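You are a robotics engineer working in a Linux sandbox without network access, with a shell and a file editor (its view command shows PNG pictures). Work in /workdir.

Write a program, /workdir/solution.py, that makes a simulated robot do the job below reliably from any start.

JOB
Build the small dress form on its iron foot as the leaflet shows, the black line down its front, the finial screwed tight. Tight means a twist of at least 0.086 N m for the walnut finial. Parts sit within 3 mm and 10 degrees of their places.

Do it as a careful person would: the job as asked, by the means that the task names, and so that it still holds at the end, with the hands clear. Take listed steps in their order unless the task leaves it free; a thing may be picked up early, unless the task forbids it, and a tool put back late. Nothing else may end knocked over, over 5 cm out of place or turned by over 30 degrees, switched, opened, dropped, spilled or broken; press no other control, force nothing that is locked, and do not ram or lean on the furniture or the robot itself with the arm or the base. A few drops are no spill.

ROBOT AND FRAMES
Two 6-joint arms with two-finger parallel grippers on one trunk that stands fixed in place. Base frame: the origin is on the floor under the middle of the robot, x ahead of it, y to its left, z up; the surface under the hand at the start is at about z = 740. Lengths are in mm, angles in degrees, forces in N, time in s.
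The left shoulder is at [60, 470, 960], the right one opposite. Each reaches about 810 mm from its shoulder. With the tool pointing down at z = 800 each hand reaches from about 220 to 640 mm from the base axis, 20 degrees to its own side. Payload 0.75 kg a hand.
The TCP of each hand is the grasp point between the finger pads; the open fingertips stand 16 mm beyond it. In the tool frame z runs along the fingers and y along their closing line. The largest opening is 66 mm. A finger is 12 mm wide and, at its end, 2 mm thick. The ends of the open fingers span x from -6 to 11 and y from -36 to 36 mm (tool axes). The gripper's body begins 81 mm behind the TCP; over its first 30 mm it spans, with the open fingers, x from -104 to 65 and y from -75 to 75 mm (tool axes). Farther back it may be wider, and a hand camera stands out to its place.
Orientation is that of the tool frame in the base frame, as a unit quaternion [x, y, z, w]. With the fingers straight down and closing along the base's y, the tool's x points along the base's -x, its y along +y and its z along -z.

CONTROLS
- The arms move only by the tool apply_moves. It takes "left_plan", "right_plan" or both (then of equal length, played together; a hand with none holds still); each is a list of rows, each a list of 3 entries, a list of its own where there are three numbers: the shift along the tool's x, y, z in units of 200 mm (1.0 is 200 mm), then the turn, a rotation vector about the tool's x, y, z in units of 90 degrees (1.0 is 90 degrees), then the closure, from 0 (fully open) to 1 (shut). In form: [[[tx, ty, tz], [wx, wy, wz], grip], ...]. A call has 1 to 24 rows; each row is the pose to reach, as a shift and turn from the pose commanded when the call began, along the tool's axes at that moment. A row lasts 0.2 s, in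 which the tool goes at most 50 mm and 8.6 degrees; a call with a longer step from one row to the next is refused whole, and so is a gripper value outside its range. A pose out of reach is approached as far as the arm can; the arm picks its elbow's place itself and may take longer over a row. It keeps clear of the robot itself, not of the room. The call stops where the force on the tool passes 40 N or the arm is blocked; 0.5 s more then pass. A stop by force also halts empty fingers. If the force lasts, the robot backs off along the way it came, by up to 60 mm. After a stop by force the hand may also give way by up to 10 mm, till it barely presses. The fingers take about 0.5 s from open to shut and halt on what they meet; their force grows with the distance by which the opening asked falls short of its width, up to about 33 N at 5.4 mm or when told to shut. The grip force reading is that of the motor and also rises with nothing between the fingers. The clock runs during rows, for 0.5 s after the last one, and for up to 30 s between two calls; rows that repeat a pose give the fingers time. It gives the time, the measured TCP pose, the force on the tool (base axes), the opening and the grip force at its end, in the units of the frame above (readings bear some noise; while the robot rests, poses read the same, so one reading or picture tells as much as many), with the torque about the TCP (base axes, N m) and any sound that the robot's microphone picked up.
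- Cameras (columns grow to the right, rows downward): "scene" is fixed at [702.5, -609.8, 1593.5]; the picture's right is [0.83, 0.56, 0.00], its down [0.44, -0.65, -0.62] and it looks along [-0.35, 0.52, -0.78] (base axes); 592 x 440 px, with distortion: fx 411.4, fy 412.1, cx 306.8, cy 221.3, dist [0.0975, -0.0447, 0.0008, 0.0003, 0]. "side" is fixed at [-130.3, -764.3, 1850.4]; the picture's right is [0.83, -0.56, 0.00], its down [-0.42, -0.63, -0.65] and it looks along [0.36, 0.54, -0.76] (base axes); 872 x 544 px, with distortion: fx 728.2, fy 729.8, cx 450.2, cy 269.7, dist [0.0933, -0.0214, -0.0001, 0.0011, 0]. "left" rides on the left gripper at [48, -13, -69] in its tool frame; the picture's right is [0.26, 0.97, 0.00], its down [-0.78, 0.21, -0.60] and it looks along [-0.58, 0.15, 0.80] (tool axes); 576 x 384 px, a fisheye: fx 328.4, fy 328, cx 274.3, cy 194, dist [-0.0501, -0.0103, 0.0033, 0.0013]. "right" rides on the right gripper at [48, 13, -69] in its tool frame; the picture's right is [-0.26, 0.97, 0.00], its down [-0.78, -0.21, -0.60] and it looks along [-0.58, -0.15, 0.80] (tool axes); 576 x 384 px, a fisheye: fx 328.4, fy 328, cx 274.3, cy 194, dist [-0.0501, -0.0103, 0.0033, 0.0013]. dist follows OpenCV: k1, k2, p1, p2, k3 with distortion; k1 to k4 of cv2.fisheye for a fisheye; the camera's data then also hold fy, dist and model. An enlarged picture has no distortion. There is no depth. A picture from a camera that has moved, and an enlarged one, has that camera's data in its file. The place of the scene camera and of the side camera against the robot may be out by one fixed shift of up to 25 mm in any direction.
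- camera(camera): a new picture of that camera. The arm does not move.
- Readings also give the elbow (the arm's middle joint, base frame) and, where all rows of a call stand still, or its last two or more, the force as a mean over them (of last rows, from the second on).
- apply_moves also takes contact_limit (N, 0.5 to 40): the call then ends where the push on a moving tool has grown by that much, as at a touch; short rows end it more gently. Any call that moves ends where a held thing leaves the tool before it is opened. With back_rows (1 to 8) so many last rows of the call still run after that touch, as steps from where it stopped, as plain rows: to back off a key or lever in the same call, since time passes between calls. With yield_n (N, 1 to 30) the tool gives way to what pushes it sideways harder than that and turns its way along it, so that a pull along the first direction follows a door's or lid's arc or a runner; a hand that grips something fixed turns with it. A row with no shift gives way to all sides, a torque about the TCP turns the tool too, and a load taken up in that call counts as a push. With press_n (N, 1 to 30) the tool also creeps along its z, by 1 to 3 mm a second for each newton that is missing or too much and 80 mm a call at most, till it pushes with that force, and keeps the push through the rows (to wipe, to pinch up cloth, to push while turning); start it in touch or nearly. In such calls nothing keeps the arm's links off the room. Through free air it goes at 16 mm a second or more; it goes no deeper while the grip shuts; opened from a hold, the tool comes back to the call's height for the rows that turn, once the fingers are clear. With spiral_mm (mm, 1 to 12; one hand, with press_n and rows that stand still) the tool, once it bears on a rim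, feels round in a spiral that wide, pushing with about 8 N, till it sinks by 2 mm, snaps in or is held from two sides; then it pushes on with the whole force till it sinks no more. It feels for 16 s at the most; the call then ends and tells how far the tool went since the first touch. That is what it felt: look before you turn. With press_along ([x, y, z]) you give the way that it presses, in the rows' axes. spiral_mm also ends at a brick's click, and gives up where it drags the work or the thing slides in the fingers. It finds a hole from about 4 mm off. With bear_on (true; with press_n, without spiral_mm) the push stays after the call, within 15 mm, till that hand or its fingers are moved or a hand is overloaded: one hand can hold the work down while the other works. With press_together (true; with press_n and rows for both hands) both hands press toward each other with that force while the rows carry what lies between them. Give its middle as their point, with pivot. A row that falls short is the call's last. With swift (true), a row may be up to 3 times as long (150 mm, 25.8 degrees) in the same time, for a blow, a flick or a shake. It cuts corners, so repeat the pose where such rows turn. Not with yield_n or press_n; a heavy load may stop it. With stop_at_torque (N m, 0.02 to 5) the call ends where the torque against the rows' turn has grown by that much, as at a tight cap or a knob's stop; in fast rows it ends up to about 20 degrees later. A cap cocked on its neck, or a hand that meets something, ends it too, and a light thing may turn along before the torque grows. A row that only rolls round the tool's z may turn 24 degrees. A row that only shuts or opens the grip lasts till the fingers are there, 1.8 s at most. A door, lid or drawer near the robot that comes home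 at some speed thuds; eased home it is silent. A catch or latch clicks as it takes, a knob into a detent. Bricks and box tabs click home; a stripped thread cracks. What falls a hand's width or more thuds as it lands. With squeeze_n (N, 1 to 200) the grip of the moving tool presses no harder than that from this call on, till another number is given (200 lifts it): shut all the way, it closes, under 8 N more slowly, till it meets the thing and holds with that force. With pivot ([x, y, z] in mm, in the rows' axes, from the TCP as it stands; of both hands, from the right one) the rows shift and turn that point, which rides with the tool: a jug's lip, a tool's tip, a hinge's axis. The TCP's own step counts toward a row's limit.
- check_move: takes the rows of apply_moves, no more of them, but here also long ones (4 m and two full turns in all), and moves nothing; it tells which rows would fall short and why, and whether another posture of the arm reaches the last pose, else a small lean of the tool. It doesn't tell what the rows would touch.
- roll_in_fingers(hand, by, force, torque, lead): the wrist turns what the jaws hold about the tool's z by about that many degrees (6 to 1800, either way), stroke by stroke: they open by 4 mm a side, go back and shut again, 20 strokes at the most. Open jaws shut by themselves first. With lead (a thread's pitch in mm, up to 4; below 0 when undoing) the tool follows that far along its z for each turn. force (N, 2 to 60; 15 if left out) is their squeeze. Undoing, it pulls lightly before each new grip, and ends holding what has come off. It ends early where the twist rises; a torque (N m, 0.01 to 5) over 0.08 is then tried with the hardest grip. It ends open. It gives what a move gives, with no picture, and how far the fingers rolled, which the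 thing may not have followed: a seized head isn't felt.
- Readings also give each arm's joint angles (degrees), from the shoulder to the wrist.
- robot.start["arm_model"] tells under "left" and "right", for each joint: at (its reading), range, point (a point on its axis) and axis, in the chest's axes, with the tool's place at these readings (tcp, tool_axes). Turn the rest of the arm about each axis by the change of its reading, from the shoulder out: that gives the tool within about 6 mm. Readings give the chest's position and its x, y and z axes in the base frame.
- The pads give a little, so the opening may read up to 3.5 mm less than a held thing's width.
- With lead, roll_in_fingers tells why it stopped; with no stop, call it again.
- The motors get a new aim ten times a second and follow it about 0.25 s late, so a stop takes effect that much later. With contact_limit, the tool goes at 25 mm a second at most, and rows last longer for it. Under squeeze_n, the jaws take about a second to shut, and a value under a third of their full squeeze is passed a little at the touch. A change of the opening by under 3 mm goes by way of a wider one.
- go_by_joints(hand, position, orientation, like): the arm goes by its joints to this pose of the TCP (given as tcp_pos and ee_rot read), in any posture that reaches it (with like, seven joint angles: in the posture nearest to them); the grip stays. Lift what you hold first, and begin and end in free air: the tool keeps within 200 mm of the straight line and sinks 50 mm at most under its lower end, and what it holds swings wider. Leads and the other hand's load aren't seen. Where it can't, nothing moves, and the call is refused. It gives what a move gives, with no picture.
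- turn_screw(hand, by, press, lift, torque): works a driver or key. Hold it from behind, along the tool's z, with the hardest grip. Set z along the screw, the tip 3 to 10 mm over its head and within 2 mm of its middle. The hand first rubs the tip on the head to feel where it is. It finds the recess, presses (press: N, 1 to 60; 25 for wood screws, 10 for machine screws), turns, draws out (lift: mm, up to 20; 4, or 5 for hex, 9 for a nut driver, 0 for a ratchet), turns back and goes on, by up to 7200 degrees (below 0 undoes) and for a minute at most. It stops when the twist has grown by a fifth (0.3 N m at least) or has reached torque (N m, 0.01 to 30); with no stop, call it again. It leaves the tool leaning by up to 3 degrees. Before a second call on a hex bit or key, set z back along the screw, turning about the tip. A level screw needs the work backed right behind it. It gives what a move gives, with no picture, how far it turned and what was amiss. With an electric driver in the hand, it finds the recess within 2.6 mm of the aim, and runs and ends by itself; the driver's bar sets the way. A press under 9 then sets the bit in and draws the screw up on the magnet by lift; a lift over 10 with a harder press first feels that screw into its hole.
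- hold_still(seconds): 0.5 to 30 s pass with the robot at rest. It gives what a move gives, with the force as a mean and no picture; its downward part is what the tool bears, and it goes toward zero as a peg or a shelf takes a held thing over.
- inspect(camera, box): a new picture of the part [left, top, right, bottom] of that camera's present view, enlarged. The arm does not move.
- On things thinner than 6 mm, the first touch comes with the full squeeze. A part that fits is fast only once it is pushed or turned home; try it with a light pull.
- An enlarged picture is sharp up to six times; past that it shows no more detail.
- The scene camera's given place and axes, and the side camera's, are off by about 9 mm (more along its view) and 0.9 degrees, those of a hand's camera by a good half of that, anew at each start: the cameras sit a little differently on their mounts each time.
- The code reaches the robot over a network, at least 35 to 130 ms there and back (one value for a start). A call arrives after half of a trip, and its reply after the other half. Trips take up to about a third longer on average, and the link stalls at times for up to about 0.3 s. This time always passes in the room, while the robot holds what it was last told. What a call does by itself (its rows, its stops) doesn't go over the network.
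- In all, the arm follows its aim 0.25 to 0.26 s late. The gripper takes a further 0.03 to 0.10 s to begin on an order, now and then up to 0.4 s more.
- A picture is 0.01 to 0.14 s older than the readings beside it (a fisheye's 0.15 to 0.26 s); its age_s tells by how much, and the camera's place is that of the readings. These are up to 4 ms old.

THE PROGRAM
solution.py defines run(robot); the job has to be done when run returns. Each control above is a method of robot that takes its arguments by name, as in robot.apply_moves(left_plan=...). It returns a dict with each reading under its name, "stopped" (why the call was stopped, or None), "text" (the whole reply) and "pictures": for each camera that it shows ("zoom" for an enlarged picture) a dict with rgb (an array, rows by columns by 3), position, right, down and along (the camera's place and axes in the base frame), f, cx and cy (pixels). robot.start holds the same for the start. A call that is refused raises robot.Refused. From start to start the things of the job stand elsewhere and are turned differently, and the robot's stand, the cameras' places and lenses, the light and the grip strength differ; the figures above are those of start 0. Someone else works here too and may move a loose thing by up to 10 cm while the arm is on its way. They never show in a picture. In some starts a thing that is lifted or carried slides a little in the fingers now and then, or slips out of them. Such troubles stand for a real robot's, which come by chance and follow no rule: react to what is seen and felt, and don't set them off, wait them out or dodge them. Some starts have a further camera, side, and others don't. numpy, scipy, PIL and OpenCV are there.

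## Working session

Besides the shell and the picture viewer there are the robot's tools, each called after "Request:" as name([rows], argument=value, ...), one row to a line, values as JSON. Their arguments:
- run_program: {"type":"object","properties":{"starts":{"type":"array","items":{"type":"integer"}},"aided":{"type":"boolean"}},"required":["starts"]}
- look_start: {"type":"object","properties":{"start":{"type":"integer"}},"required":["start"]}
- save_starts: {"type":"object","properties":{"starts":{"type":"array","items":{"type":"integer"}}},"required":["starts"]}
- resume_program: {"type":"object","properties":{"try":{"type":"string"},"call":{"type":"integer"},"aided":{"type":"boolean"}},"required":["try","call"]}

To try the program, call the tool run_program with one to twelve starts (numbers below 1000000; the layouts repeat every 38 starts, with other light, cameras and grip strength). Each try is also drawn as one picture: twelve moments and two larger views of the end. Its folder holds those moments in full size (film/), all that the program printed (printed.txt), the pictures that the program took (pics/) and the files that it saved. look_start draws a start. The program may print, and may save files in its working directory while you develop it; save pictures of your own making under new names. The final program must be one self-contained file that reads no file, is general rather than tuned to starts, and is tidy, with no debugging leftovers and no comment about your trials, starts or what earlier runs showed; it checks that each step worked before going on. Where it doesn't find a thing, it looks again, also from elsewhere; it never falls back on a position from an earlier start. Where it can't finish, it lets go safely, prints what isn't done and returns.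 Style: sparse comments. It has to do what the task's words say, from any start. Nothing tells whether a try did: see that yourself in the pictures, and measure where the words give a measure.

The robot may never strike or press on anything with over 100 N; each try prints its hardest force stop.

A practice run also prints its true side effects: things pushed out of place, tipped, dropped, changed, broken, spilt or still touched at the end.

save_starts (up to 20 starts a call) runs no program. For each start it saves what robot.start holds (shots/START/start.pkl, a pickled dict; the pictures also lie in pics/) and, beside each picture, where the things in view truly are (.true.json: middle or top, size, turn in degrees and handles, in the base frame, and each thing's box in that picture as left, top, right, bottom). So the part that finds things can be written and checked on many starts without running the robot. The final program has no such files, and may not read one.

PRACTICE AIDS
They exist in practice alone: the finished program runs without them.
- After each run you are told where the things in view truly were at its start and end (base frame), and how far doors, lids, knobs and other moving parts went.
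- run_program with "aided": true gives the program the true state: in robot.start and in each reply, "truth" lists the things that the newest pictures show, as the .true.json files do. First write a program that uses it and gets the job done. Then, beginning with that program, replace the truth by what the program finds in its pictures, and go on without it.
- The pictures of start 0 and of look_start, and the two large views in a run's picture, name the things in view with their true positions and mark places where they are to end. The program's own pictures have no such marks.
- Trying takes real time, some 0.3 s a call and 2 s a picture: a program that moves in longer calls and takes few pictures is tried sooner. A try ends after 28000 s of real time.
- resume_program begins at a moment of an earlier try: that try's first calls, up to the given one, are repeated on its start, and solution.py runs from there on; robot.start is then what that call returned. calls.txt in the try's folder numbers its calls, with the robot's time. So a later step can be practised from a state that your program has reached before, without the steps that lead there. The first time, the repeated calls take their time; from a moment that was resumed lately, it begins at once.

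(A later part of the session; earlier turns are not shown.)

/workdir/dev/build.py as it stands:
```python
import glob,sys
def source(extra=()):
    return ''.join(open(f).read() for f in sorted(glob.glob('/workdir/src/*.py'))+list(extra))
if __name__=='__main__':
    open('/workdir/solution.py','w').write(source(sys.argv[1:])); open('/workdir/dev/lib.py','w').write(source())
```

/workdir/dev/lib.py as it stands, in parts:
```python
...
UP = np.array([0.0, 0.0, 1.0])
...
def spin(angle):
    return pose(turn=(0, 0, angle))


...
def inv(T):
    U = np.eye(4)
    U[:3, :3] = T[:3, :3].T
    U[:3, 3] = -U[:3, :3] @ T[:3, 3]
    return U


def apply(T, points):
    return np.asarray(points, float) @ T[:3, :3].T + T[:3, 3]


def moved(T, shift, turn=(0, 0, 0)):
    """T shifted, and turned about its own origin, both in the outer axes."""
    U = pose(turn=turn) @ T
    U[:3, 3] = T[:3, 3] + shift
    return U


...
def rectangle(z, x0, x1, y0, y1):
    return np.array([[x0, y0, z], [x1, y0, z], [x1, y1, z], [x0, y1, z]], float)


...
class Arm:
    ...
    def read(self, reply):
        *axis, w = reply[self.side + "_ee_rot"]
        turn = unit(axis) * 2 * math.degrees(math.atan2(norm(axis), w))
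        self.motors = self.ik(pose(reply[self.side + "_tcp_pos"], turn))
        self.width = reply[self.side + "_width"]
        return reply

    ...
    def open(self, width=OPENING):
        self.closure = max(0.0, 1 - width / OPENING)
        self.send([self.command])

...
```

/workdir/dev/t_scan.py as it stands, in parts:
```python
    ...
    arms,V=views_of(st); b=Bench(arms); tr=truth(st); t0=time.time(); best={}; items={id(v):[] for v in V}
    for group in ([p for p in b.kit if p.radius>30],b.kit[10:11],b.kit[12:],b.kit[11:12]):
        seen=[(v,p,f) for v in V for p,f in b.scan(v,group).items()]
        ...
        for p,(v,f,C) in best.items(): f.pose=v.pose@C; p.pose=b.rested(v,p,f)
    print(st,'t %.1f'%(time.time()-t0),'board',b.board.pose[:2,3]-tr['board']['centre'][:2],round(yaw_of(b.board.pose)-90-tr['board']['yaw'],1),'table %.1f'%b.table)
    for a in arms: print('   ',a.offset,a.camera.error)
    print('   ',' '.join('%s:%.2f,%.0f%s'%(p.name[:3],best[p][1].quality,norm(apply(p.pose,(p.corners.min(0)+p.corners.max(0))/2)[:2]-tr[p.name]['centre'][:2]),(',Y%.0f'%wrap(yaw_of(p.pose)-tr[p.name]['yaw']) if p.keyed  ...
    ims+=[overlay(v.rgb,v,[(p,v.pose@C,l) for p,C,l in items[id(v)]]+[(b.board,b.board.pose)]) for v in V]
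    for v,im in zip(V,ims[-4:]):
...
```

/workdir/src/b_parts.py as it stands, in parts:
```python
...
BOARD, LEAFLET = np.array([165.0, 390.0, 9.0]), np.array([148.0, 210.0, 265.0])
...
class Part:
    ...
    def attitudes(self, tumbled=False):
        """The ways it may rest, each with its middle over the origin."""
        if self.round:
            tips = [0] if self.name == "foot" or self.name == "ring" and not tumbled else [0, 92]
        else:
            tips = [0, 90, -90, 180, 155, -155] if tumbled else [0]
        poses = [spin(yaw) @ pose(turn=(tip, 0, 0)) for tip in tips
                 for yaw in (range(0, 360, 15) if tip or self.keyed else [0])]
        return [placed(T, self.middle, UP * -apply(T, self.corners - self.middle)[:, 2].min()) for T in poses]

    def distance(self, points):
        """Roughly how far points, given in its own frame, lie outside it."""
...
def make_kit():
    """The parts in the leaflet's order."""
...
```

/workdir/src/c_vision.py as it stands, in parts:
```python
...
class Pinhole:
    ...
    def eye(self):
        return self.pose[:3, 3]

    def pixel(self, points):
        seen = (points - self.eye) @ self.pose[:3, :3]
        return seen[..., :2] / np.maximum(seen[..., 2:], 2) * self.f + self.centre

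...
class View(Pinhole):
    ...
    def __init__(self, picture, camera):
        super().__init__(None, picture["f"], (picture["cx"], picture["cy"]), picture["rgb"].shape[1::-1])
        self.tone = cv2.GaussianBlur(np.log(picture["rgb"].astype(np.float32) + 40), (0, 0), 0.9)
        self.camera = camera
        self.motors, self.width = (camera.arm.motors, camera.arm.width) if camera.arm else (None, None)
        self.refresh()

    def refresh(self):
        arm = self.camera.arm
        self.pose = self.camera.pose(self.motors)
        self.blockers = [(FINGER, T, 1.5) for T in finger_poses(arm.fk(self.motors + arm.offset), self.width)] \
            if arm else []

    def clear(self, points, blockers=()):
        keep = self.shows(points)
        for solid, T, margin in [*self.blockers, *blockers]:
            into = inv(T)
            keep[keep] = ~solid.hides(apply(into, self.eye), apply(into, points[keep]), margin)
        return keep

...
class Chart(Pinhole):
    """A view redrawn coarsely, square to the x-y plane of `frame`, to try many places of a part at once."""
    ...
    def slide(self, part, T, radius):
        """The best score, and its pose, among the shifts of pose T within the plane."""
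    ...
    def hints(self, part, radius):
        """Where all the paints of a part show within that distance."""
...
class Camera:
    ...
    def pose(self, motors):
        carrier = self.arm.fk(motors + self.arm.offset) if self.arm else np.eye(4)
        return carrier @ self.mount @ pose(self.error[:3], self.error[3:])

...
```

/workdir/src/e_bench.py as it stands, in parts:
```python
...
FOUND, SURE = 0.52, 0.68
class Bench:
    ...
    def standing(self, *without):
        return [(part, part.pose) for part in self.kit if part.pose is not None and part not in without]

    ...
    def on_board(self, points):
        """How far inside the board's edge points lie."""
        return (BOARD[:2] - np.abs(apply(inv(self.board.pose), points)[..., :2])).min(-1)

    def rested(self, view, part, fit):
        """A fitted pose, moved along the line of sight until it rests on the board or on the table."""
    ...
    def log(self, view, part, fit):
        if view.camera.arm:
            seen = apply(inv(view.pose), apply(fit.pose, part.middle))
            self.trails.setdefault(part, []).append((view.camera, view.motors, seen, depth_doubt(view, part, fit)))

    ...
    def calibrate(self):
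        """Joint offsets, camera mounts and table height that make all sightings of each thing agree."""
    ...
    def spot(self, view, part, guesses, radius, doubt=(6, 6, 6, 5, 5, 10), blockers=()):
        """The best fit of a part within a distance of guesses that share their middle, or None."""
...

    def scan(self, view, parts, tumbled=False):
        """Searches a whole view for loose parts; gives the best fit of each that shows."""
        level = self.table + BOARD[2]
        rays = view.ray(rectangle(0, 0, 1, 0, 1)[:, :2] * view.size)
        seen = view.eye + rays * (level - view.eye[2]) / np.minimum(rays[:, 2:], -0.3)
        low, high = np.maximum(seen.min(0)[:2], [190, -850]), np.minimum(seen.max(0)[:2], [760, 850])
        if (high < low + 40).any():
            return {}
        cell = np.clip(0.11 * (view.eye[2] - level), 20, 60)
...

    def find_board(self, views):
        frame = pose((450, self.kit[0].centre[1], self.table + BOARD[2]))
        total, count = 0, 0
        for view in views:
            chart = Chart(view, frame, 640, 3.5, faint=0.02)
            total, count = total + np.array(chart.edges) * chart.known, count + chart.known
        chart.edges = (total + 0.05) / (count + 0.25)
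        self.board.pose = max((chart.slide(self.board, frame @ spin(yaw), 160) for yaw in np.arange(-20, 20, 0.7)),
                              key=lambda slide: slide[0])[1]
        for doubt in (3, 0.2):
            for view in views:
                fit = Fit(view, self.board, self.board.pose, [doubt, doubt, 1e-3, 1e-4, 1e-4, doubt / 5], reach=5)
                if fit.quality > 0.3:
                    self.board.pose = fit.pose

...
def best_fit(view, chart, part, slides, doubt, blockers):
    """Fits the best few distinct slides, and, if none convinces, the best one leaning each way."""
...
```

View /tmp/m.png

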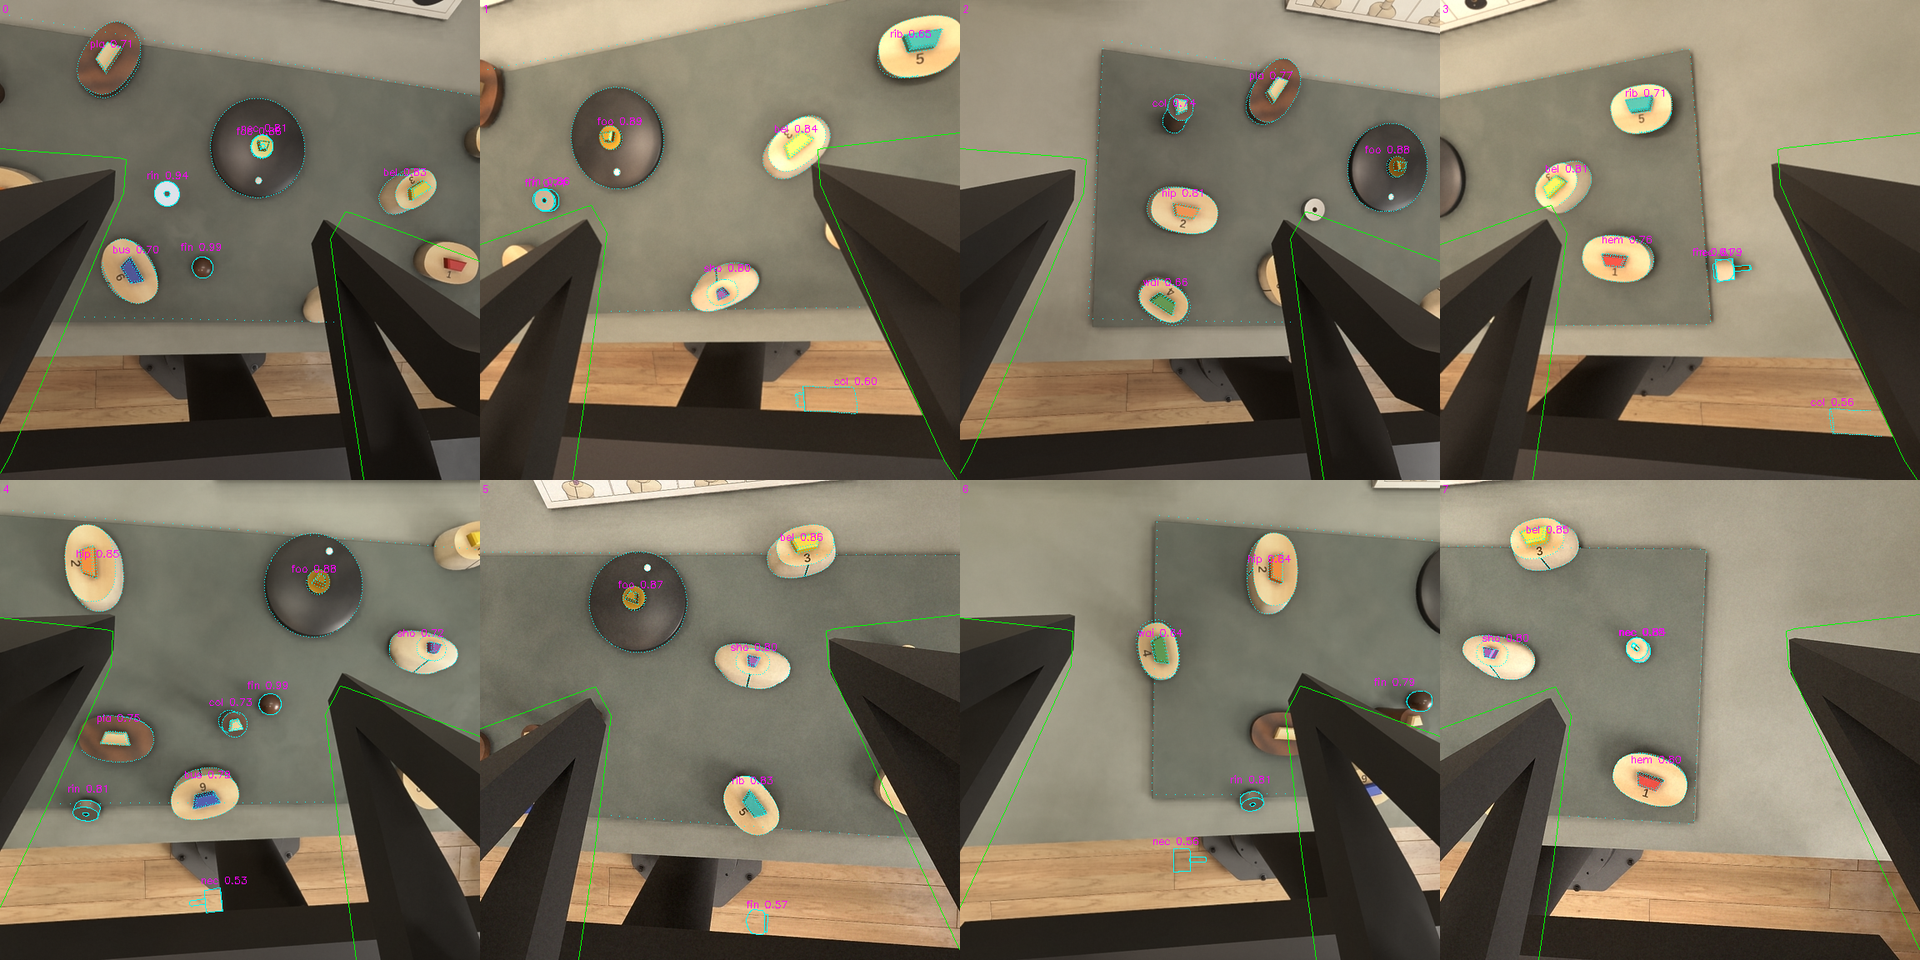

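```bash
cd /workdir; python3 - <<'E'
s=open('src/e_bench.py').read()
a=s.index('    def scan('); b=s.index('    def find_board(')
s=s[:a]+'''    def scan(self, view, parts, beyond=60, tumbled=False):
        """Searches a whole view, up to a distance beyond the board, for loose parts: a list of (part, fit)."""
        level = self.table + BOARD[2]
        cell = np.clip(0.11 * (view.eye[2] - level), 20, 50)
        cells = np.array([(x, y, level) for x in np.arange(200 + cell, 850, 2 * cell)
                          for y in np.arange(-900, 900, 2 * cell)])
        cells = cells[view.clear(cells[:, None] + rectangle(14, -cell, cell, -cell, cell) * [0.6, 0.6, 1]).any(1)]
        cells = cells[self.in_range(cells, beyond, cell)]
        if not len(cells) or not parts:
            return []
        centre, radius = (cells.min(0) + cells.max(0)) / 2 + UP * 14, np.ptp(cells, axis=0).max() / 2 + cell + 75
        chart = Chart(view, pose(centre), radius, max(1.3, radius / 250), self.blockers(view, centre, radius))
        columns, rows = chart.pixel(cells + UP * 14).astype(int).T
        found = []
        for part in parts:
            attitudes = part.attitudes(tumbled)
            hinted = cells[chart.hints(part, cell + 0.4 * part.radius)[rows, columns]]
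            scores = [max(chart.slide(part, moved(T, c), cell + 2)[0] for T in attitudes[::2]) for c in hinted]
            for k in np.argsort(scores)[::-1][:3]:
                if scores[k] > max(0.15, 0.7 * max(scores)):
                    slides = [chart.slide(part, moved(T, hinted[k]), cell + 2) for T in attitudes]
                    blockers = self.blockers(view, hinted[k], 2 * cell + part.radius)
                    fit = best_fit(view, chart, part, slides, (15, 15, 15, 5, 5, 10), blockers)
                    if fit.quality > FOUND + 0.08 * part.round and fit.share > 0.6:
                        found.append((part, fit))
        return [(part, fit) for part, fit in found if self.in_range(fit.pose[:3, 3], beyond)]

    def in_range(self, points, beyond, slack=0):
        """On the robot's side the table ends just past the board."""
        if self.board.pose is None:
            return points[..., 0] < 700 + slack
        ahead = apply(inv(self.board.pose), points)[..., 0] + BOARD[0]
        return (self.on_board(points) > -beyond - slack) & (ahead > -40 - slack)

    def adopt(self, sightings):
        """Places the parts that have no place yet by the best sightings that don't fall on another part."""
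        for view, part, fit in sorted(sightings, key=lambda s: -s[2].quality - 0.3 * (s[1].radius > 33)):
            centre = apply(self.rested(view, part, fit), part.middle)
            if part.pose is None and all(other.distance(apply(inv(T), [[*centre[:2], other.centre[2]]]))[0] > 5
                                         for other, T in self.standing()):
                part.pose = self.rested(view, part, fit)

    def digest(self, views):
        """Finds the kit and the board in overlapping views from both hands, and calibrates on them."""
        foot, column, plate, *torso, neck, ring, finial = self.kit
        for view in views:
            self.adopt([(view, *hit) for hit in self.scan(view, [p for p in (foot, *torso) if p.pose is None])])
        self.review(views, 55)
        self.find_board(views)
        wanted, sightings = [column, plate, neck, ring, finial], []
        for view in views:
            hits = self.scan(view, wanted)
            sightings += [(view, *hit) for hit in hits]
            self.adopt([(view, part, fit) for part, fit in hits if part.radius > 33 and fit.quality > SURE])
            wanted = [part for part in wanted if part.pose is None]
        self.adopt(sightings)
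        self.review(views, 8)

    def review(self, views, radius):
        self.trails, best = {}, {}
        for view in views:
            for part, T in self.standing():
                fit = view.clear(part.centre[None])[0] and self.spot(view, part, [T], radius, (15, 15, 15, 4, 4, 10))
                if fit and fit.share > 0.6:
                    self.log(view, part, fit)
                    if part not in best or fit.quality > best[part][1].quality:
                        best[part] = view, fit, inv(view.pose) @ fit.pose
        self.calibrate()
        for view in views:
            view.refresh()
        for part, (view, fit, seen) in best.items():
            fit.pose = view.pose @ seen
            part.pose = self.rested(view, part, fit)

'''+s[b:]
s=s.replace("frame = pose((450, self.kit[0].centre[1], self.table + BOARD[2]))","places = np.array([part.centre for part, _ in self.standing()])\n        frame = pose((*(places.min(0) + places.max(0))[:2] / 2, self.table + BOARD[2]))")
s=s.replace("Chart(view, frame, 640, 3.5, faint=0.02)","Chart(view, frame, 680, 3.5, faint=0.02)").replace("frame @ spin(yaw), 160)","frame @ spin(yaw), 220)")
open('src/e_bench.py','w').write(s)
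s=open('src/b_parts.py').read()
s=s.replace("(range(0, 360, 15) if tip or self.keyed else [0])]","(range(0, 360, 15 if self.radius > 20 else 45) if tip or self.keyed else [0])]")
open('src/b_parts.py','w').write(s)
s=open('src/c_vision.py').read()
s=s.replace("        self.camera = camera\n","        self.camera = camera\n")
open('src/c_vision.py','w').write(s)
s=open('dev/t_scan.py').read()
a=s.index("    for group in"); b=s.index("    print(st,'t")
s=s[:a]+"    b.digest(V); best={p for p in b.kit if p.pose is not None}\n"+s[b:]
s=s.replace("'%s:%.2f,%.0f%s'%(p.name[:3],best[p][1].quality,","'%s:%.0f%s'%(p.name[:3],").replace("[(p,v.pose@C,l) for p,C,l in items[id(v)]]","[(p,p.pose,p.name) for p in best]").replace("    for a in arms: print('   ',a.offset,a.camera.error)\n","")
open('dev/t_scan.py','w').write(s)
E
python3 -c "
import sys; sys.path.insert(0,'dev')
from common import *
print([(p.name,round(p.radius)) for p in make_kit()])"
python3 dev/t_scan.py 7 1 9 4 2 11 13 14 17; python3 -m cProfile -s tottime dev/t_scan.py 7 1 | sed -n 5,26p | cut -c1-130
```

```text
[('foot', 61), ('column', 37), ('plate', 42), ('hem', 46), ('hip', 46), ('belly', 42), ('waist', 34), ('rib', 38), ('bust', 41), ('shoulder', 45), ('neck', 30), ('ring', 15), ('finial', 15)]
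7 t 6.1 board [ -4.21 -11.2 ] 0.2 table 738.9
    foo:7 column:MISSING pla:8 hem:8 hip:8 bel:7 wai:10,T13/0 rib:6,T21/20 bus:8 sho:7 nec:8 rin:7 fin:9
1 t 6.1 board [ 5.96 -5.41] -0.2 table 740.9
    foo:6 col:7 pla:4 hem:MISSING hip:6 belly:MISSING wai:5,T19/14 rib:6 bus:3 sho:7 nec:7 rin:6 fin:7
9 t 6.2 board [6.7  6.04] -1.5 table 739.7
    foo:6 col:6 pla:6 hem:8 hip:6 bel:5 wai:5 rib:4 bus:7 sho:7 nec:9,T92/93 rin:6 fin:7
4 t 4.1 board [ 4.32 -4.25] -0.6 table 740.7
    foo:4 col:4 pla:4 hem:4 hip:5 bel:5 wai:4,T7/0 rib:4 bus:3 sho:5 nec:5 rin:4,T38/39 fin:4
2 t 6.5 board [ 7.26 -8.67] 1.0 table 742.0
    foo:8 col:9 pla:9 hem:9 hip:8 bel:9 wai:9,T10/10 rib:8 bus:8 sho:9 nec:10 rin:8 fin:9
11 t 5.9 board [ 7.29 -2.  ] -0.7 table 738.7
    foo:3 col:2 pla:2 hem:5 hip:2 belly:MISSING wai:2 rib:3 bus:3 sho:4 nec:4 rin:3 fin:2
13 t 5.4 board [-0.86 -0.23] 0.4 table 739.6
    foo:2 col:4 pla:4,T15/14 hem:3 hip:3 bel:1 wai:3 rib:2 bus:4 sho:2 neck:MISSING rin:580,T14/0 fin:3
14 t 5.1 board [7.71 5.83] -0.2 table 740.2
    foo:8 col:8 pla:8 hem:10,T10/11 hip:6 bel:10 wai:4 rib:9 bus:7 sho:8 nec:10 rin:8 fin:7
17 t 4.9 board [10.38 -4.73] 0.9 table 740.5
    foo:5 col:3 pla:6 hem:4 hip:4 bel:5 wai:7 rib:2 bus:7 sho:6 nec:4 rin:2 fin:0
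         7629689 function calls (7608044 primitive calls) in 15.785 seconds

   Ordered by: internal time

   ncalls  tottime  percall  cumtime  percall filename:lineno(function)
    30991    1.898    0.000    2.331    0.000 {built-in method builtins.sum}
    58975    1.379    0.000    2.387    0.000 lib.py:140(hides)
   385358    1.132    0.000    1.132    0.000 {method 'reduce' of 'numpy.ufunc' objects}
       38    0.965    0.025    0.965    0.025 {method 'encode' of 'ImagingEncoder' objects}
    63375    0.885    0.000    0.905    0.000 lib.py:311(pixel)
    13122    0.695    0.000    4.766    0.000 lib.py:327(outline)
     3408    0.498    0.000    0.783    0.000 lib.py:389(find_edges)
   117758    0.497    0.000    0.516    0.000 lib.py:68(apply)
    42971    0.496    0.000    1.297    0.000 lib.py:133(edges_from)
   155203    0.455    0.000    0.959    0.000 _linalg.py:2623(norm)
  1019430    0.432    0.000    0.432    0.000 lib.py:444(<genexpr>)
   135070    0.428    0.000    1.305    0.000 lib.py:16(unit)
     9614    0.325    0.000    8.205    0.001 lib.py:437(slide)
      568    0.293    0.001    3.998    0.007 lib.py:473(__init__)
     7512    0.265    0.000    0.265    0.000 lib.py:297(contrast)
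    23304    0.250    0.000    2.225    0.000 lib.py:353(unhidden)
    27505    0.197    0.000    2.816    0.000 lib.py:442(mean)
```

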